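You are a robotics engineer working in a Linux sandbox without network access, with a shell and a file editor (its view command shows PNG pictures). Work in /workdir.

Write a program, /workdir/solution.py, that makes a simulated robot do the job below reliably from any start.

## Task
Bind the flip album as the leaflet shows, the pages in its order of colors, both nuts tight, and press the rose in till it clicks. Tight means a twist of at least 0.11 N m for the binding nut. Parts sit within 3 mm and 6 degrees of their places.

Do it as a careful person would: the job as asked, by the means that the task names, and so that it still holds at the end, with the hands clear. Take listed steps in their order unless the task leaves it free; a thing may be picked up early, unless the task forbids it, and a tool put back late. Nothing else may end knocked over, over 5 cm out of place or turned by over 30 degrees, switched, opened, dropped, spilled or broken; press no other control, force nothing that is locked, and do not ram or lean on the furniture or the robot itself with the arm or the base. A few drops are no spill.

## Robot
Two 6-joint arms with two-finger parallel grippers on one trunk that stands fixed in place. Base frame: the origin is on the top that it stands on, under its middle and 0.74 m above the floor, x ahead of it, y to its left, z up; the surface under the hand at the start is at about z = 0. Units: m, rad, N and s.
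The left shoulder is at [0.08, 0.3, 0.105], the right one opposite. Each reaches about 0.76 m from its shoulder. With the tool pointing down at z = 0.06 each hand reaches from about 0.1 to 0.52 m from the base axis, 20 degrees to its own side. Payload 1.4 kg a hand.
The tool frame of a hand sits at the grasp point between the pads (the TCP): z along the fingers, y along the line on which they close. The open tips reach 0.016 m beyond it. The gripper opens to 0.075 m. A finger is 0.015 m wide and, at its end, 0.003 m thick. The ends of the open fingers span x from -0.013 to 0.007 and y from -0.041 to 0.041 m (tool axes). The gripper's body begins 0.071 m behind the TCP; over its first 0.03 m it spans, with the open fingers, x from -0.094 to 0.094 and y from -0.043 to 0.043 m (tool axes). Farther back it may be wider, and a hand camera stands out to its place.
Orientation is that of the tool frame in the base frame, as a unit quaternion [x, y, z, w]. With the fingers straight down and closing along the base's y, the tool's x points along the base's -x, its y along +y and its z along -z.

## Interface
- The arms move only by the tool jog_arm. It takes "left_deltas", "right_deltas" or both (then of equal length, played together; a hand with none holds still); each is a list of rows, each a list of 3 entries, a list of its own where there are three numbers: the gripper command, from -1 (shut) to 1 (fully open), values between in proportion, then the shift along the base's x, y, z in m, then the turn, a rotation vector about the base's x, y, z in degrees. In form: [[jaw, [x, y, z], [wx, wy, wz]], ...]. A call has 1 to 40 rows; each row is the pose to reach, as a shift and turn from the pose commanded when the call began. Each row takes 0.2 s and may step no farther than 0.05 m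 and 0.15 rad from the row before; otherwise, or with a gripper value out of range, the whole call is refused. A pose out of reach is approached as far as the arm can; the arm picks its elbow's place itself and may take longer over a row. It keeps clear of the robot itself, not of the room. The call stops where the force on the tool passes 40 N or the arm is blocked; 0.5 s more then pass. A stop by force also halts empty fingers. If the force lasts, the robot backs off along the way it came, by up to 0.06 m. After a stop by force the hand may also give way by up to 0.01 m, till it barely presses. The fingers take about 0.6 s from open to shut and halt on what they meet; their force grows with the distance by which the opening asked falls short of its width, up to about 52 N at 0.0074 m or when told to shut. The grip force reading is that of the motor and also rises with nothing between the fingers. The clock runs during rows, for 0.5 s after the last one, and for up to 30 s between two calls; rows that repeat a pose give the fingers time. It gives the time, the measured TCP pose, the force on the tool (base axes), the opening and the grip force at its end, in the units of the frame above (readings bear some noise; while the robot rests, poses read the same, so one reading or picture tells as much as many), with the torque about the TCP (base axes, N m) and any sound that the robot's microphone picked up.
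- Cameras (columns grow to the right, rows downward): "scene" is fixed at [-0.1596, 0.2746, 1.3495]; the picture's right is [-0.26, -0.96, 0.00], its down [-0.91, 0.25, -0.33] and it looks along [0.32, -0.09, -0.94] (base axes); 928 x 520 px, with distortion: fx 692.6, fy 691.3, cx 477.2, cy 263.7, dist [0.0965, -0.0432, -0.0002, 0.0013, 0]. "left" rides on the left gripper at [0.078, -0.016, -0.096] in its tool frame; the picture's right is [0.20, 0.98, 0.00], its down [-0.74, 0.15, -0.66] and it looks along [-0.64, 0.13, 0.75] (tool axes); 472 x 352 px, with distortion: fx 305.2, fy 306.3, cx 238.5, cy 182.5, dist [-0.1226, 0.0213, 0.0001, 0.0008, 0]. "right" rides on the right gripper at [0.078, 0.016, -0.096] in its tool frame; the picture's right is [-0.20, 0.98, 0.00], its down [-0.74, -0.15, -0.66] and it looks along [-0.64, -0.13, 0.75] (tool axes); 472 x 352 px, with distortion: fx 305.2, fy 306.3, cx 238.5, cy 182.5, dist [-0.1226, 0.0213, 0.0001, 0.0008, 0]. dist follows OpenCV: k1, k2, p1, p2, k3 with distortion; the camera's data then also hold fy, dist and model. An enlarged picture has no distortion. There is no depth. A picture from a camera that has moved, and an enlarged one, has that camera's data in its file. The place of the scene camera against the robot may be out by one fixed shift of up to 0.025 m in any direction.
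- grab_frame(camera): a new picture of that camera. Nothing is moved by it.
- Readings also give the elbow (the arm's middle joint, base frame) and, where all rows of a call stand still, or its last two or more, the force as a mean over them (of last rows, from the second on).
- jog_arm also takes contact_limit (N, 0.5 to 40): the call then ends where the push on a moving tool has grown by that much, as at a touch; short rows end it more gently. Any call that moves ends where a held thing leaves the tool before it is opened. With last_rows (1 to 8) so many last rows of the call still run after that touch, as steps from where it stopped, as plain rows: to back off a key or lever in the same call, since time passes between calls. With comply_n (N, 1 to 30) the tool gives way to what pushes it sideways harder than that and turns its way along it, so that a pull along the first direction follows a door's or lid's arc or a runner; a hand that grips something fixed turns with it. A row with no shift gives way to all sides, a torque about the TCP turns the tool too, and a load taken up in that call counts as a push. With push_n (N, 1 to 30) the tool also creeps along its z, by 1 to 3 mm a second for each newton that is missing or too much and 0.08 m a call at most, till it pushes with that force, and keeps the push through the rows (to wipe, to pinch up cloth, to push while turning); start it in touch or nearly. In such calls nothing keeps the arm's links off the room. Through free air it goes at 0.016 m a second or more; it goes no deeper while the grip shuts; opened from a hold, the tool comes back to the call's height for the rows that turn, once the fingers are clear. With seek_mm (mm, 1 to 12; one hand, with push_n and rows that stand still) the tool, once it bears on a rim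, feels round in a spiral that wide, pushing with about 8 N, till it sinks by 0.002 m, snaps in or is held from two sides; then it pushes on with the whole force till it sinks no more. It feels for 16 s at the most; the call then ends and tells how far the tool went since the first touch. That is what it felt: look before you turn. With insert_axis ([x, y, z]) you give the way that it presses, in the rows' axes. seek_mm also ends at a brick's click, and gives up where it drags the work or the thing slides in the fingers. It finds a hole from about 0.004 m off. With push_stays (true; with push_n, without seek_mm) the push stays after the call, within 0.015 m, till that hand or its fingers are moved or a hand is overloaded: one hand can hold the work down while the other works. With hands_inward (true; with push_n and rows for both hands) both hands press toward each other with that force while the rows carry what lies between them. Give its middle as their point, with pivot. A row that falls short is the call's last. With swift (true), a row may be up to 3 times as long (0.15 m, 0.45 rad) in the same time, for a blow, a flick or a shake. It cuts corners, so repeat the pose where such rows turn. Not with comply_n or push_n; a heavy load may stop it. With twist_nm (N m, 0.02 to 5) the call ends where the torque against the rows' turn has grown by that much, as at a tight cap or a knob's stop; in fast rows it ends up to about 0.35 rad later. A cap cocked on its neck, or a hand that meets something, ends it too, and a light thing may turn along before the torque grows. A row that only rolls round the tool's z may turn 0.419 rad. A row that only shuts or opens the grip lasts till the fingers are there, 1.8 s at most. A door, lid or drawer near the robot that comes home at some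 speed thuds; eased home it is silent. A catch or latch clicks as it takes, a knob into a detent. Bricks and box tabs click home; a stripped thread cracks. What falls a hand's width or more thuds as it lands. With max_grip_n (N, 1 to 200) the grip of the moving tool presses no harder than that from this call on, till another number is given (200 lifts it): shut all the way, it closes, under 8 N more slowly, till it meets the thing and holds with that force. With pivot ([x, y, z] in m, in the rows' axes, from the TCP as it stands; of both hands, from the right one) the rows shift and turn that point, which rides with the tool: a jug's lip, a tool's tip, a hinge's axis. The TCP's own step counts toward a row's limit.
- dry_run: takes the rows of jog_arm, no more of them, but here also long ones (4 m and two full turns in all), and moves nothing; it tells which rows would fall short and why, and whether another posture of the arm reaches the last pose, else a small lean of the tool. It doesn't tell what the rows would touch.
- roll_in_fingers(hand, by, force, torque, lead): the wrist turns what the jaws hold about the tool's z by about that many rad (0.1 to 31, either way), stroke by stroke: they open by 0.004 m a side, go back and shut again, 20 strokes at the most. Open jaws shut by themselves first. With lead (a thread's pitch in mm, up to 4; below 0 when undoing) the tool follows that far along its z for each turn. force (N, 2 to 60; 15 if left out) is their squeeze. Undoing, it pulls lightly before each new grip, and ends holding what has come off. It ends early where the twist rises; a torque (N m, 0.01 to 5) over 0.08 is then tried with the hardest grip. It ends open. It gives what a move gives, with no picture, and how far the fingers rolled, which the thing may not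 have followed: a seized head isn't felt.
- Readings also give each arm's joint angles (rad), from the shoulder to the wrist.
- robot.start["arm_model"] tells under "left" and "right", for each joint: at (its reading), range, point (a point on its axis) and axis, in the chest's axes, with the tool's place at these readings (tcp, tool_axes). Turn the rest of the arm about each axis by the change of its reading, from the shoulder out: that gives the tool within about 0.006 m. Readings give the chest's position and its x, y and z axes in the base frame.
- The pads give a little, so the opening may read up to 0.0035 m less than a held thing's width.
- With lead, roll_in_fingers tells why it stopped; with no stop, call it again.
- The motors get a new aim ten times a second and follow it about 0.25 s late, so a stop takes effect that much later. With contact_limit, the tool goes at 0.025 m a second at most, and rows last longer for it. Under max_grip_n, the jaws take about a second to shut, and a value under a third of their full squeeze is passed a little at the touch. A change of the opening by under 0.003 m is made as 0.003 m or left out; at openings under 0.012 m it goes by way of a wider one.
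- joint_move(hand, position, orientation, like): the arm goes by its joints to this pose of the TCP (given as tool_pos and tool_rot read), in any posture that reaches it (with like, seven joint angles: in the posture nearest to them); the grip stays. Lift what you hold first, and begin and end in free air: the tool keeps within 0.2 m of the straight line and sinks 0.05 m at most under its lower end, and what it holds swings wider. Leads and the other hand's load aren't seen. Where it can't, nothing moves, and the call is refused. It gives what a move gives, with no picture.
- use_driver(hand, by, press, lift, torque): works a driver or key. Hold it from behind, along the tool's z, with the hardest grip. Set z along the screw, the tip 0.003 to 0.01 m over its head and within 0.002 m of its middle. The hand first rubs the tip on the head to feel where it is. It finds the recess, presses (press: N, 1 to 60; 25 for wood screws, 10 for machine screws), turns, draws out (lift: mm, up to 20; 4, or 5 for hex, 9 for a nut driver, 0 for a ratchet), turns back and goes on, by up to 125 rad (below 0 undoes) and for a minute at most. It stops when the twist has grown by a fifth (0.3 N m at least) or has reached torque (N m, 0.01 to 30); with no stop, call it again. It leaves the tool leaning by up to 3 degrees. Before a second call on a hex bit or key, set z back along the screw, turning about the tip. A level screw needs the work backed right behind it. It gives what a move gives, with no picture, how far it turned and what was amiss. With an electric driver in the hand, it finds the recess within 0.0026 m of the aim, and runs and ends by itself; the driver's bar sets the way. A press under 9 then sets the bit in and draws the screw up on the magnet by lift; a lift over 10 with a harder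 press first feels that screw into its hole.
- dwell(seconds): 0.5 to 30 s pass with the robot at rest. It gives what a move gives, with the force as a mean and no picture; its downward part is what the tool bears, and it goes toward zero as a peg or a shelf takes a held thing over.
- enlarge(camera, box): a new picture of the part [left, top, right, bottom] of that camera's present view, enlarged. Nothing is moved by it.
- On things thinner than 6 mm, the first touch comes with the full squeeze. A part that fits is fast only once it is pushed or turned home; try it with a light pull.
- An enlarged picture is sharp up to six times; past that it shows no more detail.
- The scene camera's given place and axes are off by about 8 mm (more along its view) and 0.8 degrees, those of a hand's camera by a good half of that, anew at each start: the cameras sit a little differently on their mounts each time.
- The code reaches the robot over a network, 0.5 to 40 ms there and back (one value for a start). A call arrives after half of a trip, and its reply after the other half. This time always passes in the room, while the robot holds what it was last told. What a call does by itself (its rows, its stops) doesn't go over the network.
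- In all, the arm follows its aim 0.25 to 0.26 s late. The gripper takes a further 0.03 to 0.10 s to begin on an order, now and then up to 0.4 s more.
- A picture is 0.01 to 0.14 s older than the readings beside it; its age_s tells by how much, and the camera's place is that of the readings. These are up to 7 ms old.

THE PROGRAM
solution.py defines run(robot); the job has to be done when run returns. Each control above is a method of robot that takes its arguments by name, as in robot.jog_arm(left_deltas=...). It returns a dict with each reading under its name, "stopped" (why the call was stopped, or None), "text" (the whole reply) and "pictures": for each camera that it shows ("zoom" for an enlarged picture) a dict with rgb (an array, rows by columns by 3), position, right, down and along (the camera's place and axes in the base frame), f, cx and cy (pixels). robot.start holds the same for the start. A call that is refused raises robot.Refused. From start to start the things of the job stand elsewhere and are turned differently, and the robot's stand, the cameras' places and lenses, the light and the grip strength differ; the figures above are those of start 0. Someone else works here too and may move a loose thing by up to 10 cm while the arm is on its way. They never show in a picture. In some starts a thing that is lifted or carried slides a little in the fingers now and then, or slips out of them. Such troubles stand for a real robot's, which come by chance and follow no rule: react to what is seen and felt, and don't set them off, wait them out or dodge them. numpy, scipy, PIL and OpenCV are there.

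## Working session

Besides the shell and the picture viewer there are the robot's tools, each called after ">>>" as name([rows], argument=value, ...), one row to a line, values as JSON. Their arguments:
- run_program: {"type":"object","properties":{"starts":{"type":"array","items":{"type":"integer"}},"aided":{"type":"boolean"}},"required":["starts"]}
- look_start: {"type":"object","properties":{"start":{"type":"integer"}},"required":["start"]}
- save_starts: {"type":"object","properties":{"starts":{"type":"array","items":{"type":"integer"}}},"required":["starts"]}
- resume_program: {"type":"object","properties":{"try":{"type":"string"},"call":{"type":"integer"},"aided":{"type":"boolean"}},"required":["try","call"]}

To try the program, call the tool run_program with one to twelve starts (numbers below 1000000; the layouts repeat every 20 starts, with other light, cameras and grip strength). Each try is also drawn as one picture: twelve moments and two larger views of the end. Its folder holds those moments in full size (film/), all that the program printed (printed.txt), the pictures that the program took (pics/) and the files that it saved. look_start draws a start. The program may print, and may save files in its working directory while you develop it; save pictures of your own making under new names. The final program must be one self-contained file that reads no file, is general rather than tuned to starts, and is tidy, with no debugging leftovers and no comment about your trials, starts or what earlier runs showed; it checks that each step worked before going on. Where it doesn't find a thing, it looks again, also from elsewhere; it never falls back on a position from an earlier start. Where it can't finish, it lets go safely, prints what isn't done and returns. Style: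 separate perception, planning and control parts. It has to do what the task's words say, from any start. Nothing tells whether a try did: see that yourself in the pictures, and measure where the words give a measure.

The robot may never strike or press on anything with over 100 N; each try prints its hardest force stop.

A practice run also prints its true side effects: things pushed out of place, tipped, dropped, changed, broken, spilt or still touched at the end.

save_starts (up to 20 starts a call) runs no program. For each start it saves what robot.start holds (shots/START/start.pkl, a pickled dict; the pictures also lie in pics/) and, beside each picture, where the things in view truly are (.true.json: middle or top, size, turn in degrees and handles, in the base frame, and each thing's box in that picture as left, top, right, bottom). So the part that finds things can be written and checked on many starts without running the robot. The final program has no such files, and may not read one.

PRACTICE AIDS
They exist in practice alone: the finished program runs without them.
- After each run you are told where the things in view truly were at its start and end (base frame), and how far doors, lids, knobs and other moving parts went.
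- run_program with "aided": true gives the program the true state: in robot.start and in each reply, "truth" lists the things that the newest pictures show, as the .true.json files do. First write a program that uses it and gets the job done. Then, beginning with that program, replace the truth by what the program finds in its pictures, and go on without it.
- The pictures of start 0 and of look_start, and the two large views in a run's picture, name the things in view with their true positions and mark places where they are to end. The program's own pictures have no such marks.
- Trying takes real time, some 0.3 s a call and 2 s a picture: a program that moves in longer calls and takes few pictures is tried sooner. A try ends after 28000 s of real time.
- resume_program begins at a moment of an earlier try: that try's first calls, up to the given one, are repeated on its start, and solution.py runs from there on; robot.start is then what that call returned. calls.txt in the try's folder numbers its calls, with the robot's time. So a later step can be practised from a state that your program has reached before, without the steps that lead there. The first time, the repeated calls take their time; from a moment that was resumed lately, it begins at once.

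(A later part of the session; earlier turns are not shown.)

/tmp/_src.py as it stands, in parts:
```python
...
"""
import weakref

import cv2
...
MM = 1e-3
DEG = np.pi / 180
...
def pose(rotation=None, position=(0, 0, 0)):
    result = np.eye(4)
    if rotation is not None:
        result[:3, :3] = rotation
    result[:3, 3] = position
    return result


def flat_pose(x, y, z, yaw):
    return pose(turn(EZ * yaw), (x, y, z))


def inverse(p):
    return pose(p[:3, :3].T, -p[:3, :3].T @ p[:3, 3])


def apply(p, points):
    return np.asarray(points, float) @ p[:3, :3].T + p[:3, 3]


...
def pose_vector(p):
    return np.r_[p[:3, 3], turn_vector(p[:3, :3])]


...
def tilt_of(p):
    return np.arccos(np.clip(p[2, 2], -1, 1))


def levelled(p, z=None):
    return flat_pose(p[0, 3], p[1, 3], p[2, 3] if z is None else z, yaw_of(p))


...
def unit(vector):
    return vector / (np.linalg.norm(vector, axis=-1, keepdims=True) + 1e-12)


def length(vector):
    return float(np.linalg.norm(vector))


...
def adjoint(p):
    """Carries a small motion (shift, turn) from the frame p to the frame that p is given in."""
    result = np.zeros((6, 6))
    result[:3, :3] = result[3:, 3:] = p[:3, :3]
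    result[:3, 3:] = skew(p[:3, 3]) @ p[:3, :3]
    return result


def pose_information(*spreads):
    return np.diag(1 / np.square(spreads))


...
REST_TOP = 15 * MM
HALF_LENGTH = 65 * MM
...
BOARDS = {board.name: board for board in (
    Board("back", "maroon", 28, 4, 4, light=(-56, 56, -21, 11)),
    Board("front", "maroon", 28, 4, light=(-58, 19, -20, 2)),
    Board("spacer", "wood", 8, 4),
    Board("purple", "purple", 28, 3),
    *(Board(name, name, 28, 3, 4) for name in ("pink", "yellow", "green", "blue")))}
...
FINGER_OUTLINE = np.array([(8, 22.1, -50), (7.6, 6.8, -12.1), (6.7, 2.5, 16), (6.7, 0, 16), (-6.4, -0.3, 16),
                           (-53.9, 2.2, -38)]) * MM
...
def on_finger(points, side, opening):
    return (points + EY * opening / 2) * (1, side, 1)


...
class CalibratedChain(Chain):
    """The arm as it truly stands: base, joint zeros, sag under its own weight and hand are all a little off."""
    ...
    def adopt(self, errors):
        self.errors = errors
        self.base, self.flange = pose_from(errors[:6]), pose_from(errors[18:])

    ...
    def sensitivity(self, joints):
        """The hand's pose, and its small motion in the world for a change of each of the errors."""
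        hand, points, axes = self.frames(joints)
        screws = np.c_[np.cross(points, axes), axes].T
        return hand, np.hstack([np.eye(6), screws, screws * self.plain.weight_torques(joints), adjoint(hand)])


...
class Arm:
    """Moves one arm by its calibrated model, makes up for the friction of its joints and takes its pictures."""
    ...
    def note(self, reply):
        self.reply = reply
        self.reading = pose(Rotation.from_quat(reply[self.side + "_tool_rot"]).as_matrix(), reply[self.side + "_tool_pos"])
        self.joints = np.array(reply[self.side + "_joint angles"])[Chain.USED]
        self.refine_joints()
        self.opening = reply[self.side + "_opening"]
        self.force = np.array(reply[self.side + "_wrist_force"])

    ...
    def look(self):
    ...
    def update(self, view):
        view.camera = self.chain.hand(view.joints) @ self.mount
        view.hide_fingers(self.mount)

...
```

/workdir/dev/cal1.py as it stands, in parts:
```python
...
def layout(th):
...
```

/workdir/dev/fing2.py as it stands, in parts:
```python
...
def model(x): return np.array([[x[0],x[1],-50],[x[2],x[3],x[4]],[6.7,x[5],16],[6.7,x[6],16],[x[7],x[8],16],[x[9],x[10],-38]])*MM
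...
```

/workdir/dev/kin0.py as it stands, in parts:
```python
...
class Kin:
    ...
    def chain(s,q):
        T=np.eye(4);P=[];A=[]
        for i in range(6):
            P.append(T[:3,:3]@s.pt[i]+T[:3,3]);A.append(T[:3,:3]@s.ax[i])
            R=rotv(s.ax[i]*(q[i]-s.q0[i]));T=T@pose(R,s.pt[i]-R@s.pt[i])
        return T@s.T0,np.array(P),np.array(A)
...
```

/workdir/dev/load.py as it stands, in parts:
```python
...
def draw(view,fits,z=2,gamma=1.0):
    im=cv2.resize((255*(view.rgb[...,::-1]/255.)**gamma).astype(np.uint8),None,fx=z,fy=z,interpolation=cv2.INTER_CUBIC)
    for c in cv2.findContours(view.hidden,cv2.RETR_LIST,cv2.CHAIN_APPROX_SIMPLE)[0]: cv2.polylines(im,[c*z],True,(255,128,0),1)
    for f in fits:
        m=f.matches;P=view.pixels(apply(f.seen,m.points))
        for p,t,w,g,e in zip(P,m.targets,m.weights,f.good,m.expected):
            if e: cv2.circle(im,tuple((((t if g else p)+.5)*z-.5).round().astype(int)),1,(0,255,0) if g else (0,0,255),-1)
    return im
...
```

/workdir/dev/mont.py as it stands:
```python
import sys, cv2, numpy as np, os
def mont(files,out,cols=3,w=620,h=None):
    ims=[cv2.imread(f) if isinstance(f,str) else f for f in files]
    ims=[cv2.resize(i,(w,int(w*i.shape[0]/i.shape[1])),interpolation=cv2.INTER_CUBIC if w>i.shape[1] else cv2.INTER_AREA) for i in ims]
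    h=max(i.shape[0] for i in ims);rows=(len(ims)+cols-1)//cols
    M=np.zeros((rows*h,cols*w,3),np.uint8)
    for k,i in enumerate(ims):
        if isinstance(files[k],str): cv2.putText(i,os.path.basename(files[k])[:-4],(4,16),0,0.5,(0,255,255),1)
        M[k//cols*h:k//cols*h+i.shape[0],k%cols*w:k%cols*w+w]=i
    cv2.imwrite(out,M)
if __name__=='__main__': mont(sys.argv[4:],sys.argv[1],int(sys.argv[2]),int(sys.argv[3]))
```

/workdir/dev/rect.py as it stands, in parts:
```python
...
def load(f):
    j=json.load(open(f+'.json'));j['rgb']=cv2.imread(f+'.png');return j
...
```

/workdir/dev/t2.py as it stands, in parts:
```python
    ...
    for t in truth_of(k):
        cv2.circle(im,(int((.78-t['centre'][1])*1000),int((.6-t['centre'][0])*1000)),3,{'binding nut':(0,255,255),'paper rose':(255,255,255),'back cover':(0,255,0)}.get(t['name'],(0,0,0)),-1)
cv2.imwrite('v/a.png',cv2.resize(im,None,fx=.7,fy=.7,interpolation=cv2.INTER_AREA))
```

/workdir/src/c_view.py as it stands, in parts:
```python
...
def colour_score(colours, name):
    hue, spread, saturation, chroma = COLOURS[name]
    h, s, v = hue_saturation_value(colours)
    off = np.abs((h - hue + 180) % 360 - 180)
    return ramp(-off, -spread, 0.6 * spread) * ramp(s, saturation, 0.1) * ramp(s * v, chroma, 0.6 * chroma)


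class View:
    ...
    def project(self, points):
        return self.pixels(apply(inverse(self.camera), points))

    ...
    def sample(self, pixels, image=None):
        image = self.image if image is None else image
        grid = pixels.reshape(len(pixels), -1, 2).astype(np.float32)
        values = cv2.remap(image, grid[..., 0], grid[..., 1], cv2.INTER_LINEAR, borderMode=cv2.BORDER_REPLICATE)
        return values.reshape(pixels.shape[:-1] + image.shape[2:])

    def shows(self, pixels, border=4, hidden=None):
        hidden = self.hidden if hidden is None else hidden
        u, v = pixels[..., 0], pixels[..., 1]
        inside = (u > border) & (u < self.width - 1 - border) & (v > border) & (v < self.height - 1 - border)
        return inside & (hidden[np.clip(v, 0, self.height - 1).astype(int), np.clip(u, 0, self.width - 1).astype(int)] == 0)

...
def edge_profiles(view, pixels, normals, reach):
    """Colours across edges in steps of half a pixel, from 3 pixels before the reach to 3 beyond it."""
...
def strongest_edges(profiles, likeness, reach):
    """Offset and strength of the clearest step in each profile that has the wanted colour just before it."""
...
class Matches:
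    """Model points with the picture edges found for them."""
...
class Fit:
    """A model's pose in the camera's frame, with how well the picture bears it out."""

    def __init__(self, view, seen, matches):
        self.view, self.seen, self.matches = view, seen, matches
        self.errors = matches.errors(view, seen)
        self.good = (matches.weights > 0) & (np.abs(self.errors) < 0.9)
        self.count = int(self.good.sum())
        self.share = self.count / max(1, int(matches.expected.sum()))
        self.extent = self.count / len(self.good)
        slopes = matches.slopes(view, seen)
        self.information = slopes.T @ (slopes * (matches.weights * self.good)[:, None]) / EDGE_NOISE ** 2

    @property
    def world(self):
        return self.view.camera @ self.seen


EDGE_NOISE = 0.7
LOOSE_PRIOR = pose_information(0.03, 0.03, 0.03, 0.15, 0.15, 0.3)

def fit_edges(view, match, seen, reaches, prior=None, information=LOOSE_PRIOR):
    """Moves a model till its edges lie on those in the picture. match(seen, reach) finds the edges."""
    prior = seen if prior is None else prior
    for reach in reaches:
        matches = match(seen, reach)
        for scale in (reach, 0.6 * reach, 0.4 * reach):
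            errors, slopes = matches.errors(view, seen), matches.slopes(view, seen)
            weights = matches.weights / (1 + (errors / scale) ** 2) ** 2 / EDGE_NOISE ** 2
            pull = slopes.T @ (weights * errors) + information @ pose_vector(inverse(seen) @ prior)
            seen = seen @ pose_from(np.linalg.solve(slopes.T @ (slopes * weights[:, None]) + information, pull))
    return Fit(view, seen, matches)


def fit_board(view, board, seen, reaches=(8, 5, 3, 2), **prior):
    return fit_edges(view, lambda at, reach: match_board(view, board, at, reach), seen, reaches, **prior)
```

View /workdir/v/a.png

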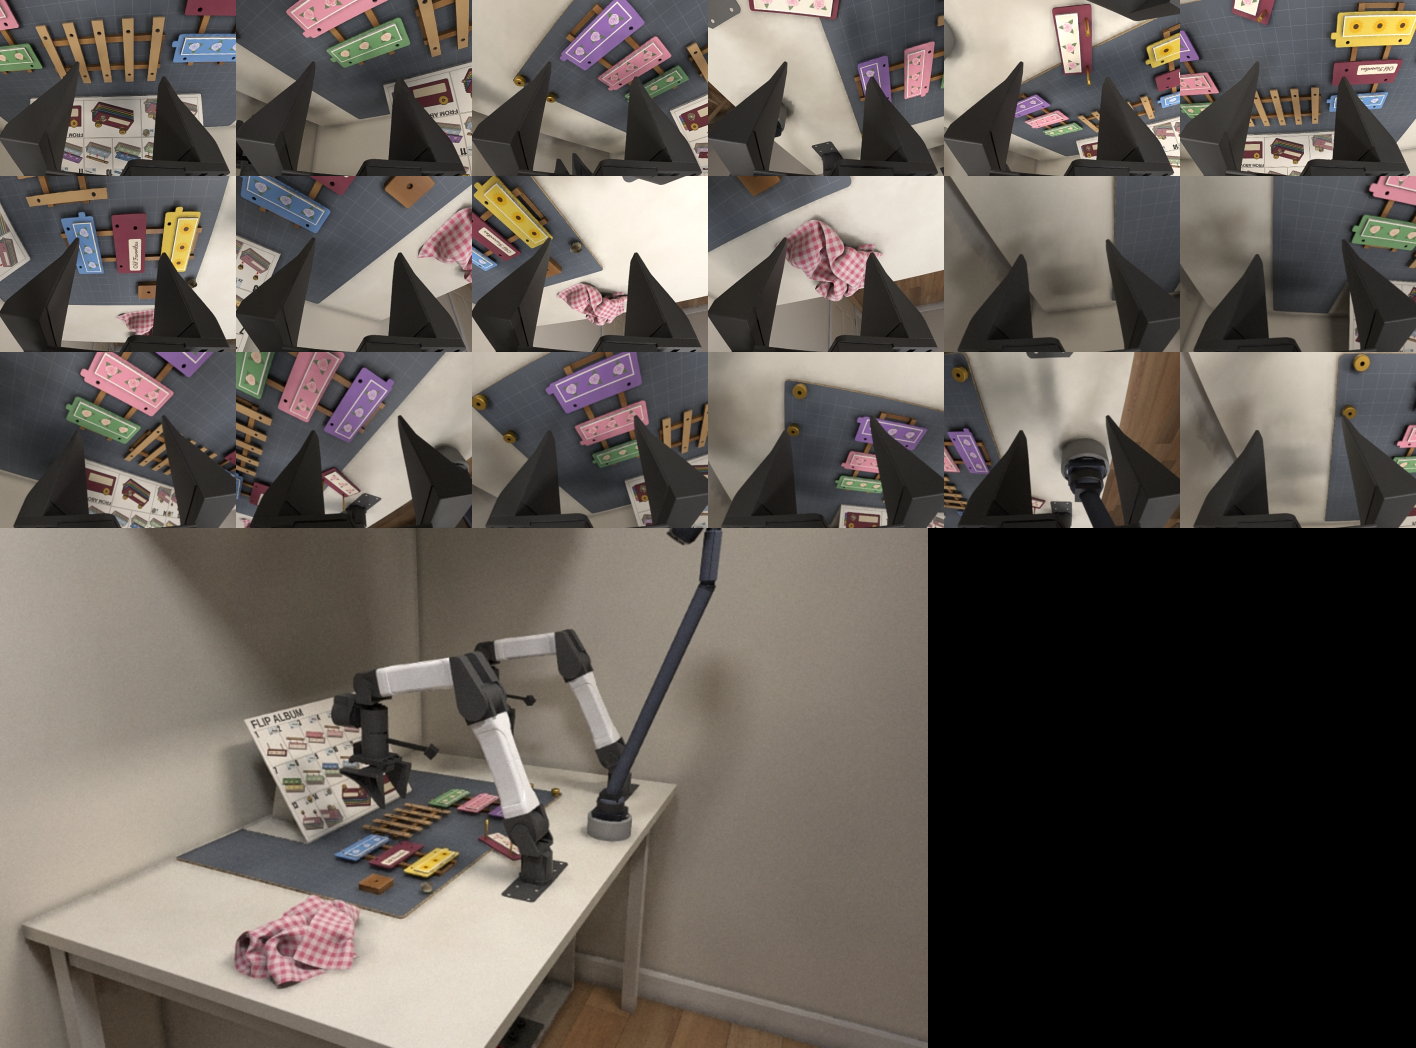

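```bash
cd /workdir && cat > src/d_boards.py <<'E'
def finger_edges(view, seen, opening):
    """Points on the outline of both fingers, with their pixels and outward normals."""
    spans = ((0.1, 0.9, 14), (0.1, 0.88, 9), (0.45, 0.55, 2), (0.25, 0.8, 4), (0.1, 0.75, 16))
    segment = np.concatenate([np.full(span[2], index) for index, span in enumerate(spans)])
    along = np.concatenate([np.linspace(*span) for span in spans])[:, None]
    steps = np.diff(FINGER_OUTLINE, axis=0)[segment]
    points, ahead = (np.vstack([on_finger(FINGER_OUTLINE[segment] + steps * (along + extra), side, opening)
                                for side in (-1, 1)]) for extra in (0, 0.01))
    pixels = view.pixels(apply(seen, points))
    tangents = unit(view.pixels(apply(seen, ahead)) - pixels)
    return points, pixels, np.c_[tangents[:, 1], -tangents[:, 0]] * np.repeat([1, -1], len(segment))[:, None]


def locate_mount(views, given):
    """The camera's true pose on the hand, from the dark fingers before the blend of many backgrounds."""
    blend = copy.copy(views[0])
    blend.image = np.mean([view.image for view in views], 0)
    blend.hidden = np.zeros_like(blend.hidden)
    grey = np.log(blend.image.mean(2) + 10)
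    points, pixels, normals = finger_edges(blend, inverse(given), blend.opening)
    shifts = np.mgrid[-14:14.1, -14:14.1, -14:14.1:2].reshape(3, -1).T * MM
    moved = blend.pixels(apply(inverse(given), points + shifts[:, None]))
    contrast = blend.sample(moved + 2 * normals, grey) - blend.sample(moved - 2 * normals, grey)

    def match(seen, reach):
        points, pixels, normals = finger_edges(blend, seen, blend.opening)
        profiles = edge_profiles(blend, pixels, normals, reach)
        darkness = profiles.mean(2).min(1, keepdims=True) + 10
        offsets, strength = strongest_edges(profiles, (darkness / (profiles.mean(2) + 10)) ** 2, reach)
        shown = blend.shows(pixels) & (pixels[:, 1] < 0.8 * blend.height)
        return Matches(points, pixels + normals * offsets[:, None], normals, 1.0 * (shown & (strength > 2.5)), shown)

    seen = inverse(given) @ pose(None, shifts[np.minimum(contrast, 0.5).sum(1).argmax()])
    return fit_edges(blend, match, seen, (4, 3, 2), information=pose_information(*np.repeat([0.01, 0.4 * DEG], 3)))


class Plan:
    """A picture laid flat on a level plane."""

    STEP = 2 * MM
    RANGE = 0.42

    def __init__(self, view, z):
        self.view, self.z = view, z
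        cells = np.arange(-self.RANGE, self.RANGE, 5 * self.STEP)
        points = self.points(view.camera[0, 3] + cells, view.camera[1, 3] + cells)
        shown = points[self.shown(points)]
        low, high = (shown.min(0) - 0.04, shown.max(0) + 0.04) if len(shown) else (np.zeros(3), np.full(3, 0.1))
        self.grid = self.points(np.arange(low[0], high[0], self.STEP), np.arange(low[1], high[1], self.STEP))
        self.known = self.shown(self.grid)
        self.colours = view.sample(view.project(self.grid))

    def points(self, xs, ys):
        x, y = np.meshgrid(xs, ys)
        return np.stack([x, y, np.full_like(x, self.z)], -1)

    def shown(self, points):
        local = apply(inverse(self.view.camera), points)
        distance = np.linalg.norm(local, axis=-1)
        return (local[..., 2] > 0.62 * distance) & (distance < self.RANGE) & self.view.shows(self.view.pixels(local))


@functools.lru_cache(maxsize=None)
def board_stencil(half_width, degrees):
    """Weights on a plan's cells: positive on a board's rim, less so within, negative around it."""
    x, y = np.meshgrid(*[np.arange(-39, 40) * Plan.STEP] * 2)
    cosine, sine = np.cos(degrees * DEG), np.sin(degrees * DEG)
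    inside = np.minimum(HALF_LENGTH - np.abs(x * cosine + y * sine), half_width - np.abs(y * cosine - x * sine))
    weights = np.where(inside > 9 * MM, 0.15, np.clip(inside / (2 * MM), -1, 1)) * (inside > -7 * MM)
    return (weights / np.abs(weights).sum()).astype(np.float32)


def board_guesses(plan, board, count):
    """Likely poses of a board by its colour and outline."""
    score = ((2 * colour_score(plan.colours, board.colour) - 1) * plan.known).astype(np.float32)
    if (score > 0).sum() < 80:
        return []
    angles = range(0, 180, 5)
    fits = np.array([cv2.filter2D(score, -1, board_stencil(board.half_width, angle), borderType=cv2.BORDER_CONSTANT)
                     for angle in angles])
    best, guesses = fits.max(0), []
    while len(guesses) < count and best.max() > 0.33:
        cell = np.unravel_index(best.argmax(), best.shape)
        guess = flat_pose(*plan.grid[cell][:2], plan.z - board.thickness, angles[fits[(slice(None), *cell)].argmax()] * DEG)
        local = np.abs(apply(inverse(guess), plan.grid))
        best[(local[..., 0] < HALF_LENGTH) & (local[..., 1] < 2 * board.half_width + 6 * MM)] = 0
        guesses.append(guess)
    return guesses


def is_clear(fit):
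    return fit.share > 0.62 and fit.extent > 0.42 and fit.spread < 1.5 * MM


def find_boards(view, names):
    """Fits of those of the named boards that a picture shows clearly."""
    plan, found = Plan(view, 0.015), []
    for name in names:
        board = BOARDS[name]
        for guess in board_guesses(plan, board, 6 if name == "spacer" else 3):
            fits = [fit_board(view, board, inverse(view.camera) @ guess @ flat_pose(0, 0, 0, yaw), (7, 5, 3, 2))
                    for yaw in ((0,) if name == "spacer" else (0, np.pi))]
            found += [fit for fit in fits if is_clear(fit) and -0.03 < fit.world[2, 3] < 0.06]
    kept = []
    for fit in sorted(found, key=lambda fit: -fit.share):
        if all(length(fit.world[:3, 3] - other.world[:3, 3]) > 15 * MM for other in kept):
            kept.append(fit)
    return kept


E
cat > src/e_calibration.py <<'E'
# ------------------------------------------------------------------------------------------- calibration

class Calibration:
    """Finds the errors of both arms from repeated sightings of boards that lie level at a known height."""

    JITTER = np.diag(np.repeat([0.5 * MM, 0.15 * DEG], 3) ** 2)

    def __init__(self, arms):
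        self.arms, self.marks, self.sightings = arms, [], []

    def clear(self):
        self.marks, self.sightings = [], []

    def add(self, arm, fit, z, reach=4 * MM):
        """Notes a sighting; within the reach it counts as one more of a board that was sighted before."""
        place = levelled(fit.world, z)
        for index, (board, mark) in enumerate(self.marks):
            if board is fit.model and length(mark[:3, 3] - place[:3, 3]) < reach:
                break
        else:
            index = len(self.marks)
            self.marks.append([fit.model, place])
        held = arm.mount @ fit.seen
        if fit.model.name == "spacer" and self.marks[index][1][:2, 0] @ place[:2, 0] < 0:
            flip = flat_pose(0, 0, 0, np.pi)
        else:
            flip = np.eye(4)
        own, hand = adjoint(flip), adjoint(inverse(held @ flip))
        spread = own @ np.linalg.inv(fit.information + LOOSE_PRIOR) @ own.T + hand @ self.JITTER @ hand.T
        self.sightings.append((self.arms.index(arm), fit.view.joints, held @ flip, np.linalg.inv(spread), index))

    def solve(self, scales=(4, 4)):
        """One round for each scale, which is the size in spreads from which a sighting counts as stray."""
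        size = len(CalibratedChain.USUAL)
        first_mark = size * len(self.arms)
        prior = np.r_[np.tile(CalibratedChain.SPREAD ** -2, len(self.arms)), np.ones(3 * len(self.marks))]
        for scale in scales:
            normal = np.diag(prior)
            pull = prior * np.r_[np.concatenate([arm.chain.USUAL - arm.chain.errors for arm in self.arms]),
                                 np.zeros(3 * len(self.marks))]
            for arm, joints, held, information, mark in self.sightings:
                hand, slopes = self.arms[arm].chain.sensitivity(joints)
                to_mark = inverse(self.marks[mark][1])
                error = pose_vector(to_mark @ hand @ held)
                slopes = np.c_[adjoint(to_mark) @ slopes, -np.eye(6)[:, [0, 1, 5]]]
                weighted = slopes.T @ information / (1 + error @ information @ error / scale ** 2)
                at = np.r_[arm * size + np.arange(size), first_mark + 3 * mark + np.arange(3)]
                normal[np.ix_(at, at)] += weighted @ slopes
                pull[at] -= weighted @ error
            step = np.linalg.solve(normal, pull)
            for arm, change in zip(self.arms, step[:first_mark].reshape(-1, size)):
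                arm.chain.adopt(arm.chain.errors + change)
            for mark, (x, y, yaw) in zip(self.marks, step[first_mark:].reshape(-1, 3)):
                mark[1] = mark[1] @ flat_pose(x, y, 0, yaw)
        for arm in self.arms:
            for view in arm.views:
                view.camera = arm.chain.hand(view.joints) @ arm.mount


E
python3 - <<'E'
p='/workdir/src/a_geometry.py';s=open(p).read()
s=s.replace("import weakref\n","import copy\nimport functools\nimport weakref\n",1);open(p,'w').write(s)
p='/workdir/src/c_view.py';s=open(p).read()
s=s.replace('''    def __init__(self, view, seen, matches):
        self.view, self.seen, self.matches = view, seen, matches''','''    def __init__(self, view, seen, matches, model):
        self.view, self.seen, self.matches, self.model = view, seen, matches, model''')
s=s.replace('''/ EDGE_NOISE ** 2

    @property''','''/ EDGE_NOISE ** 2
        flat = np.ix_([0, 1, 5], [0, 1, 5])
        self.spread = float(np.sqrt(np.linalg.inv((self.information + LOOSE_PRIOR)[flat]).diagonal() @ [1, 1, 0.05 ** 2]))

    @property''')
s=s.replace("prior=None, information=LOOSE_PRIOR):","prior=None, information=LOOSE_PRIOR, model=None):").replace("return Fit(view, seen, matches)","return Fit(view, seen, matches, model)")
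s=s.replace("seen, reaches, **prior)","seen, reaches, model=board, **prior)")
s=s.replace('''        matches = match(seen, reach)
        for scale''','''        matches = match(seen, reach)
        if not matches.weights.any():
            break
        for scale''')
open(p,'w').write(s)
E
cat >> dev/load.py <<'E'
class Replay:
    def __init__(s,D): s.start=D['start'];s.pic=None
    def grab_frame(s,camera): return {'pictures':{camera:s.pic}}
def replay(run):
    D=pickle.load(open(run+'/out.pkl','rb'));rb=Replay(D);arms={s:Arm(rb,s) for s in('left','right')};views=[]
    for o in D['out']:
        a=arms[o['side']];a.note(o['last']);rb.pic=o['pic'];v=a.look();v.tag=o['tag'];v.arm=a;views.append(v)
    return D,arms,views
E
cat > dev/t3.py <<'E'
from load import *
from cal1 import layout
for run in sys.argv[1:]:
    D,arms,views=replay(run);t0=time.time();S=[v for v in views if v.tag=='survey'];txt=''
    for a in arms.values():
        f=locate_mount([v for v in S if v.arm is a],a.given_mount);a.mount=inverse(f.seen)
        txt+=' eye %s sh %.2f'%(((a.mount[:3,3]-a.given_mount[:3,3])*1e3).round(1),f.share)
        for v in views:
            if v.arm is a: a.update(v)
    cal=Calibration(list(arms.values()));ns=[]
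    for rnd,(reach,scales) in enumerate(((.021,(300,100,30,10,5)),(.006,(10,4,4)))):
        F=[f for v in S for f in find_boards(v,BOARDS)];ns.append(len(F))
        if rnd==0:
            for f in F:
                if f.model.name!='back': cal.add(f.view.arm,f,REST_TOP,.07 if f.model.name!='spacer' else 0)
            cal.solve(scales)
        cal.clear()
        for f in F:
            if f.model.name!='back': cal.add(f.view.arm,f,REST_TOP,reach)
        cal.solve((10,4,4))
    lay=layout([t for t in D['truth']]);b=[t for t in D['truth'] if t['name']=='back cover'][0];lay.append(('back',flat_pose(*b['centre'][:2],b['centre'][2]-.0265,b['yaw']*DEG)))
    E=[]
    for f in F:
        W=min([W for n,W in lay if n==f.model.name],key=lambda W:length(W[:3,3]-f.world[:3,3]));e=(f.world[:3,3]-W[:3,3])*1e3
        E.append(np.r_[e,tilt_of(f.world)/DEG,f.share,f.model.name=='back'])
        if length(e)>15: print('   wrong',f.model.name,e,f.share,f.extent,S.index(f.view))
    E=np.array(E);B=E[E[:,5]>0];E=E[E[:,5]==0]
    print(run[-8:],'%.0fs'%(time.time()-t0),txt,ns,'marks',len(cal.marks),'mean',E.mean(0)[:5],'sd',E.std(0)[:3],'back',B[:,2:5].round(2).tolist(),'missing',[n for n in BOARDS if not any(f.model.name==n for f in F)])
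    pickle.dump({s:(a.mount,a.chain.errors) for s,a in arms.items()},open(run+'/cal.pkl','wb'))
E
python3 dev/t3.py runs/009_*
```

```text
   wrong spacer [-28.631 -15.192 -23.271] 0.6956521739130435 0.6956521739130435 0
   wrong back [ 171.859 -152.687   10.698] 0.8165137614678899 0.7416666666666667 2
   wrong back [ 183.125 -168.509  -10.727] 0.8541666666666666 0.8541666666666666 3
   wrong front [   2.601 -370.96   -12.55 ] 0.7447698744769874 0.7355371900826446 3
   wrong back [ 172.585 -149.891   10.605] 0.6919831223628692 0.6833333333333333 3
   wrong front [  18.409 -389.583  -29.274] 0.8010204081632653 0.6487603305785123 5
   wrong back [ 202.524 -184.844  -29.459] 0.6842105263157895 0.5958333333333333 5
   wrong back [ 139.481 -110.937   55.393] 0.6583850931677019 0.44166666666666665 5
   wrong front [-22.06   -4.945  13.398] 0.6331658291457286 0.5206611570247934 5
   wrong front [  -4.521 -367.754    0.642] 0.7983193277310925 0.7851239669421488 12
   wrong back [ 171.638 -155.358   18.513] 0.7805907172995781 0.7708333333333334 13
   wrong back [ 172.598 -152.169    8.783] 0.8295964125560538 0.7708333333333334 14
   wrong spacer [-511.252 -108.67   -34.804] 0.7065217391304348 0.47101449275362317 16
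   wrong spacer [-497.045 -119.508   28.62 ] 0.6229508196721312 0.5507246376811594 16
9_start0 21s  eye [ 3.9  3.6 -1.6] sh 1.00 eye [-2.2 -1.9  3.6] sh 1.00 [51, 53] marks 18 mean [-29.403 -27.699  -1.911   2.988   0.869] sd [103.825  97.476   9.38 ] back [[10.7, 0.54, 0.82], [0.98, 15.82, 0.9], [-10.73, 23.36, 0.85], [10.6, 0.01, 0.69], [8.95, 25.76, 0.74], [-29.46, 20.85, 0.68], [55.39, 15.39, 0.66], [18.51, 27.03, 0.78], [8.78, 1.44, 0.83]] missing []
   wrong green [ 12.044 -21.34  -20.359] 0.7465437788018433 0.44505494505494503 0
   wrong spacer [-19.854  -4.543   3.365] 0.7301587301587301 0.6666666666666666 0
   wrong spacer [-32.965   7.408  -1.6  ] 0.6666666666666666 0.6666666666666666 0
   wrong back [ 169.564 -227.098   -0.839] 0.813953488372093 0.4375 1
   wrong front [ -13.266 -375.068    0.668] 0.7939914163090128 0.7644628099173554 2
   wrong back [ 181.191 -245.026  -21.503] 0.8416666666666667 0.8416666666666667 3
   wrong front [  -5.819 -384.715  -14.264] 0.6776859504132231 0.6776859504132231 3
   wrong front [ -17.314 -367.366    8.374] 0.8235294117647058 0.4628099173553719 5
   wrong pink [ 15.198 -22.137 -20.114] 0.78125 0.4807692307692308 5
   wrong spacer [ 73.257  -2.466 -36.646] 0.6341463414634146 0.5652173913043478 5
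   wrong front [ -12.615 -375.473    0.295] 0.8189655172413793 0.7851239669421488 12
   wrong back [ 165.154 -226.175   26.377] 0.6486486486486487 0.5 13
   wrong front [ -11.997 -375.587   -0.927] 0.8483412322274881 0.7396694214876033 14
   wrong green [  8.43  -11.183  -9.494] 0.6230769230769231 0.44505494505494503 14
   wrong spacer [-508.648 -224.353    8.951] 0.7619047619047619 0.6956521739130435 16
_start11 23s  eye [-1.1  0.4  0. ] sh 1.00 eye [-0.3 -0.5  0.7] sh 1.00 [54, 53] marks 24 mean [ -9.75  -47.659  -2.238   2.227   0.855] sd [ 72.466 113.587   7.271] back [[-0.84, 21.06, 0.81], [-21.5, 24.85, 0.84], [26.38, 26.82, 0.65]] missing []
   wrong blue [ -6.547   9.366 -11.04 ] 0.7542662116040956 0.6071428571428571 0
   wrong back [  48.924 -233.364    8.042] 0.8308823529411765 0.4708333333333333 1
   wrong back [  48.563 -228.673    9.506] 0.7880184331797235 0.7125 2
   wrong back [  60.551 -248.951  -11.583] 0.8625 0.8625 3
   wrong back [  50.382 -226.556    8.818] 0.725 0.725 3
   wrong spacer [-14.179   5.274   2.031] 1.0 1.0 5
   wrong spacer [-15.166   6.312   3.638] 1.0 1.0 5
   wrong spacer [ 57.878  19.224 -38.204] 0.6521739130434783 0.6521739130434783 5
   wrong spacer [50.411  3.997  5.451] 0.6703296703296703 0.4420289855072464 6
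   wrong green [ -3.243  12.332 -12.24 ] 0.7635135135135135 0.6208791208791209 11
   wrong front [  -9.647 -367.745    1.262] 0.7668161434977578 0.7066115702479339 12
   wrong back [  49.923 -238.157   19.6  ] 0.6951871657754011 0.5416666666666666 13
_start13 23s  eye [-9.7  5.9  3.5] sh 1.00 eye [ 5.4 -0.6 -9.5] sh 1.00 [50, 47] marks 18 mean [-7.046 -4.565 -1.921  1.852  0.903] sd [14.179 57.516  6.702] back [[8.04, 24.09, 0.83], [9.51, 0.51, 0.79], [-11.58, 24.18, 0.86], [8.82, 0.95, 0.72], [-0.87, 1.08, 0.66], [19.6, 26.12, 0.7]] missing []
   wrong back [ 200.096 -264.676    3.467] 0.8143459915611815 0.8041666666666667 1
   wrong spacer [-12.986  -7.714   4.637] 0.9927536231884058 0.9927536231884058 2
   wrong front [ -11.653 -375.054    1.056] 0.8140495867768595 0.8140495867768595 2
   wrong pink [ -6.348 -16.822  -9.677] 0.796078431372549 0.5576923076923077 3
   wrong pink [-32.691  56.552  44.452] 0.6653696498054474 0.4697802197802198 3
   wrong back [ 209.435 -256.727    4.238] 0.7941176470588235 0.5625 11
   wrong front [ -12.227 -376.052    2.961] 0.7828571428571428 0.5661157024793388 14
   wrong front [ -11.486 -377.571   -0.411] 0.8553719008264463 0.8553719008264463 15
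   wrong spacer [-509.487 -146.35     7.16 ] 0.7424242424242424 0.7101449275362319 16
_start14 23s  eye [-1.7 -0.7  2.3] sh 1.00 eye [ 1.5 -1.5 -4.1] sh 1.00 [59, 59] marks 17 mean [-16.083 -29.044   0.454   1.88    0.896] sd [67.308 85.927  6.751] back [[3.47, 24.84, 0.81], [1.12, 3.72, 0.81], [4.24, 45.76, 0.79], [5.47, 1.42, 0.76]] missing []
   wrong spacer [ 49.736  -0.686 -24.497] 0.6382978723404256 0.43478260869565216 1
   wrong front [   2.915 -369.01     0.952] 0.8465346534653465 0.7066115702479339 3
   wrong spacer [-217.422  594.92    -5.292] 0.6299212598425197 0.5797101449275363 9
   wrong spacer [  9.326  19.917 -19.76 ] 0.9349593495934959 0.8333333333333334 13
   wrong back [ 100.709 -130.837    7.976] 0.8248847926267281 0.7458333333333333 14
   wrong back [ 131.747 -128.425  -31.367] 0.9144385026737968 0.7125 15
   wrong back [ 17.03   12.129 -16.462] 0.8431372549019608 0.5375 15
   wrong pink [-14.216  -3.498  21.186] 0.7383966244725738 0.4807692307692308 15
_start18 24s  eye [-0.1  1.8  2. ] sh 1.00 eye [-2.2 -2.9 -3.5] sh 1.00 [61, 54] marks 15 mean [ 1.45   2.334 -0.197  2.443  0.904] sd [32.103 99.064  5.65 ] back [[2.3, 2.01, 0.8], [7.98, 1.48, 0.82], [-31.37, 16.21, 0.91], [-16.46, 4.54, 0.84]] missing ['yellow']
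   wrong green [  6.779  -5.008 -20.62 ] 0.7523809523809524 0.4340659340659341 0
   wrong blue [  3.771  16.61  -23.687] 0.7231833910034602 0.5741758241758241 0
   wrong spacer [ 39.153 -16.369 -30.299] 0.6594202898550725 0.6594202898550725 0
   wrong back [  98.009 -220.803    3.082] 0.8513513513513513 0.525 1
   wrong front [  -2.432 -363.191    1.575] 0.8260869565217391 0.7851239669421488 2
   wrong back [ 104.967 -233.156   -9.836] 0.8 0.8 3
   wrong front [  -0.658 -359.673    1.555] 0.7024793388429752 0.7024793388429752 3
   wrong back [  0.389  -1.362 -17.092] 0.7222222222222222 0.5958333333333333 4
   wrong spacer [-13.208   7.988   3.105] 1.0 1.0 5
   wrong spacer [-12.935   8.743   3.37 ] 1.0 1.0 5
   wrong spacer [-12.034   8.964   2.599] 1.0 0.6521739130434783 5
   wrong back [ 121.988 -244.534  -27.337] 0.8571428571428571 0.475 5
   wrong back [-13.435   5.01   10.451] 0.8282208588957055 0.5625 5
   wrong front [  14.489 -370.373  -19.364] 0.7379310344827587 0.44214876033057854 5
   wrong spacer [ 57.153 -19.909 -35.857] 0.644927536231884 0.644927536231884 5
   wrong blue [-11.446   9.771  -3.638] 0.9588235294117647 0.8956043956043956 6
   wrong back [ 58.666 154.18   30.822] 0.6951219512195121 0.475 8
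   wrong green [-0.917 15.137 -9.708] 0.6802721088435374 0.5494505494505495 11
   wrong front [  -0.448 -363.682    0.401] 0.8388429752066116 0.8388429752066116 12
   wrong green [-3.166 13.16  -8.289] 0.7894736842105263 0.4945054945054945 13
   wrong front [  -0.39  -363.728   -0.172] 0.8130434782608695 0.7727272727272727 14
9_start2 22s  eye [ 1.9  0.2 -2.7] sh 1.00 eye [9.3 1.2 4.1] sh 1.00 [56, 53] marks 19 mean [ -4.768 -32.851  -3.148   2.327   0.885] sd [ 12.545 114.464   8.491] back [[3.08, 25.61, 0.85], [-9.84, 23.61, 0.8], [-17.09, 22.64, 0.72], [-27.34, 19.64, 0.86], [10.45, 29.84, 0.83], [30.82, 5.3, 0.7]] missing []
   wrong back [ 193.787 -194.781    3.8  ] 0.8441558441558441 0.5416666666666666 1
   wrong front [ -15.329 -365.505    1.501] 0.8099173553719008 0.8099173553719008 2
   wrong spacer [49.901  4.425 -2.909] 0.7446808510638298 0.5072463768115942 2
   wrong back [ 203.576 -207.936  -11.026] 0.8 0.8 3
   wrong back [ 193.675 -185.323    9.503] 0.6875 0.6875 3
   wrong back [ 195.16  -179.717    1.908] 0.8157894736842105 0.6458333333333334 12
   wrong spacer [17.638 -0.029 -1.951] 0.6224489795918368 0.4420289855072464 12
   wrong front [-209.78  -179.007   -7.737] 0.7066115702479339 0.7066115702479339 13
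   wrong front [ -13.491 -366.219   -0.431] 0.7972972972972973 0.731404958677686 14
   wrong front [  -0.069 -361.02   -15.933] 0.821656050955414 0.5330578512396694 15
   wrong pink [ 20.105  13.613 -26.862] 0.7142857142857143 0.521978021978022 15
9_start4 22s  eye [-2.4  0.7  7.7] sh 1.00 eye [-4.2 -1.1 -2.9] sh 1.00 [57, 52] marks 18 mean [ -9.876 -21.585  -1.145   1.997   0.881] sd [30.852 92.333  5.001] back [[3.8, 24.21, 0.84], [-11.03, 21.05, 0.8], [9.5, 1.09, 0.69], [1.91, 25.19, 0.82]] missing []
   wrong back [ 113.202 -153.337    8.537] 0.8085106382978723 0.7916666666666666 2
   wrong spacer [-467.735   -5.161   19.475] 0.8352941176470589 0.5144927536231884 3
   wrong back [ 124.136 -171.172  -14.021] 0.8291666666666667 0.8291666666666667 3
   wrong back [ 113.967 -151.267    7.786] 0.7 0.7 3
   wrong front [  -1.198 -370.551    2.967] 0.8165938864628821 0.7727272727272727 5
   wrong spacer [30.981 -1.125  6.347] 0.7971014492753623 0.7971014492753623 5
   wrong spacer [ 67.345  10.795 -36.488] 0.7028985507246377 0.7028985507246377 5
   wrong front [ 10.736   1.399 -13.499] 0.6908212560386473 0.5909090909090909 5
   wrong back [ 122.167 -163.045   -2.461] 0.6869565217391305 0.6583333333333333 5
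   wrong back [ 95.446 212.301  24.463] 0.6824324324324325 0.42083333333333334 8
   wrong front [  -0.816 -374.693    1.013] 0.819327731092437 0.8057851239669421 12
   wrong back [ 113.292 -153.625    9.057] 0.8280542986425339 0.7625 14
   wrong spacer [-506.635 -278.469   -5.946] 0.6884057971014492 0.6884057971014492 16
9_start5 22s  eye [ 10.   -1.4 -11. ] sh 1.00 eye [-0.3  7.  -0.6] sh 1.00 [43, 47] marks 17 mean [-22.289 -27.67   -1.113   3.053   0.884] sd [106.031  88.962   7.394] back [[8.54, 0.49, 0.81], [-14.02, 24.91, 0.83], [7.79, 0.55, 0.7], [-2.46, 6.17, 0.69], [24.46, 3.57, 0.68], [9.06, 0.62, 0.83]] missing []
   wrong blue [ 26.886   8.841 -27.92 ] 0.7906976744186046 0.5604395604395604 0
   wrong green [ 21.584 -16.816 -24.274] 0.7056277056277056 0.4478021978021978 0
   wrong front [   4.233 -371.429    1.008] 0.8197424892703863 0.7892561983471075 2
   wrong back [ 191.751 -233.666  -13.192] 0.8083333333333333 0.8083333333333333 3
   wrong front [   3.526 -368.689    2.839] 0.6776859504132231 0.6776859504132231 3
   wrong pink [ 24.963 -19.3   -24.601] 0.7422222222222222 0.45879120879120877 5
   wrong spacer [ 72.406  12.734 -33.882] 0.6376811594202898 0.6376811594202898 5
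   wrong spacer [-183.953   98.756  -41.636] 0.7222222222222222 0.5652173913043478 8
   wrong back [165.36  150.975  24.284] 0.6764705882352942 0.4791666666666667 8
   wrong spacer [-13.976  -1.17  -40.984] 0.6231884057971014 0.6231884057971014 13
   wrong front [   6.226 -372.006   -0.803] 0.8454935622317596 0.8140495867768595 14
   wrong back [ 146.685 -217.875   38.806] 0.8984375 0.4791666666666667 15
   wrong front [  24.36  -365.918  -18.685] 0.7887323943661971 0.4628099173553719 15
   wrong back [ 222.674 -197.813  -30.655] 0.7426900584795322 0.5291666666666667 15
   wrong spacer [-483.171 -237.222   32.223] 0.7899159663865546 0.6811594202898551 16
   wrong spacer [-480.418  -89.297   37.736] 0.7642276422764228 0.6811594202898551 16
9_start6 22s  eye [-1.1  0.5 -0.7] sh 1.00 eye [3.9 0.2 4.6] sh 1.00 [61, 57] marks 21 mean [-14.804 -34.406  -2.695   3.615   0.86 ] sd [ 97.648 103.746  13.263] back [[-13.19, 18.33, 0.81], [-0.15, 4.47, 0.78], [24.28, 3.47, 0.68], [38.81, 5.71, 0.9], [-30.66, 12.57, 0.74]] missing []
   wrong blue [  4.5    19.889 -18.722] 0.7592592592592593 0.45054945054945056 0
   wrong spacer [-26.899 -12.433 -23.001] 0.6521739130434783 0.6521739130434783 0
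   wrong front [  -7.149 -362.741    0.102] 0.7974683544303798 0.78099173553719 2
   wrong back [  87.481 -199.409  -16.63 ] 0.8041666666666667 0.8041666666666667 3
   wrong back [  75.389 -176.929    7.305] 0.7375 0.7375 3
   wrong spacer [ 60.278 -10.816 -34.778] 0.6521739130434783 0.6521739130434783 5
   wrong blue [-8.211 15.336 -6.767] 0.868421052631579 0.7252747252747253 6
   wrong spacer [-206.867  114.282  -30.735] 0.6363636363636364 0.6086956521739131 8
   wrong green [ 14.438  24.323 -21.539] 0.783410138248848 0.46703296703296704 11
   wrong front [  -6.341 -362.556   -0.607] 0.8354978354978355 0.7975206611570248 14
9_start9 21s  eye [ 2.6  1.1 -1.8] sh 1.00 eye [-3.9  2.3  1.4] sh 1.00 [58, 54] marks 22 mean [-6.936 -4.116 -3.99   2.265  0.888] sd [30.498 74.87   7.934] back [[-16.63, 23.15, 0.8], [7.3, 0.4, 0.74], [-1.83, 1.03, 0.7], [-0.49, 29.84, 0.9]] missing []
```

```bash
cd /workdir && cat > dev/t4.py <<'E'
from load import *
D,arms,views=replay('runs/009_start6');ims=[]
for a in arms.values():
    f=locate_mount([v for v in views if v.arm is a and v.tag=='survey'],a.given_mount);a.mount=inverse(f.seen)
    for v in views:
        if v.arm is a: a.update(v)
for i,names in ((2,['pink','purple','green']),(4,['back']),(0,['spacer','blue']),(3,['pink','back','purple'])):
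    F=find_boards(views[i],names);print([(f.model.name,round(f.share,2),round(f.extent,2),round(f.spread*1e3,2)) for f in F]);ims.append(draw(views[i],F))
mont(ims,'v/a.png',2,700)
E
python3 dev/t4.py
```

```text
[('purple', 0.77, 0.75, 0.13), ('pink', 0.71, 0.69, 0.18)]
[('back', 0.78, 0.78, 0.17)]
[('spacer', 1.0, 1.0, 0.18), ('spacer', 1.0, 1.0, 0.17), ('spacer', 1.0, 1.0, 0.19), ('spacer', 1.0, 0.7, 0.27), ('spacer', 0.88, 0.88, 0.24), ('blue', 0.79, 0.56, 0.23)]
[('purple', 0.87, 0.44, 0.24), ('back', 0.81, 0.81, 0.39), ('pink', 0.66, 0.66, 0.2)]
```

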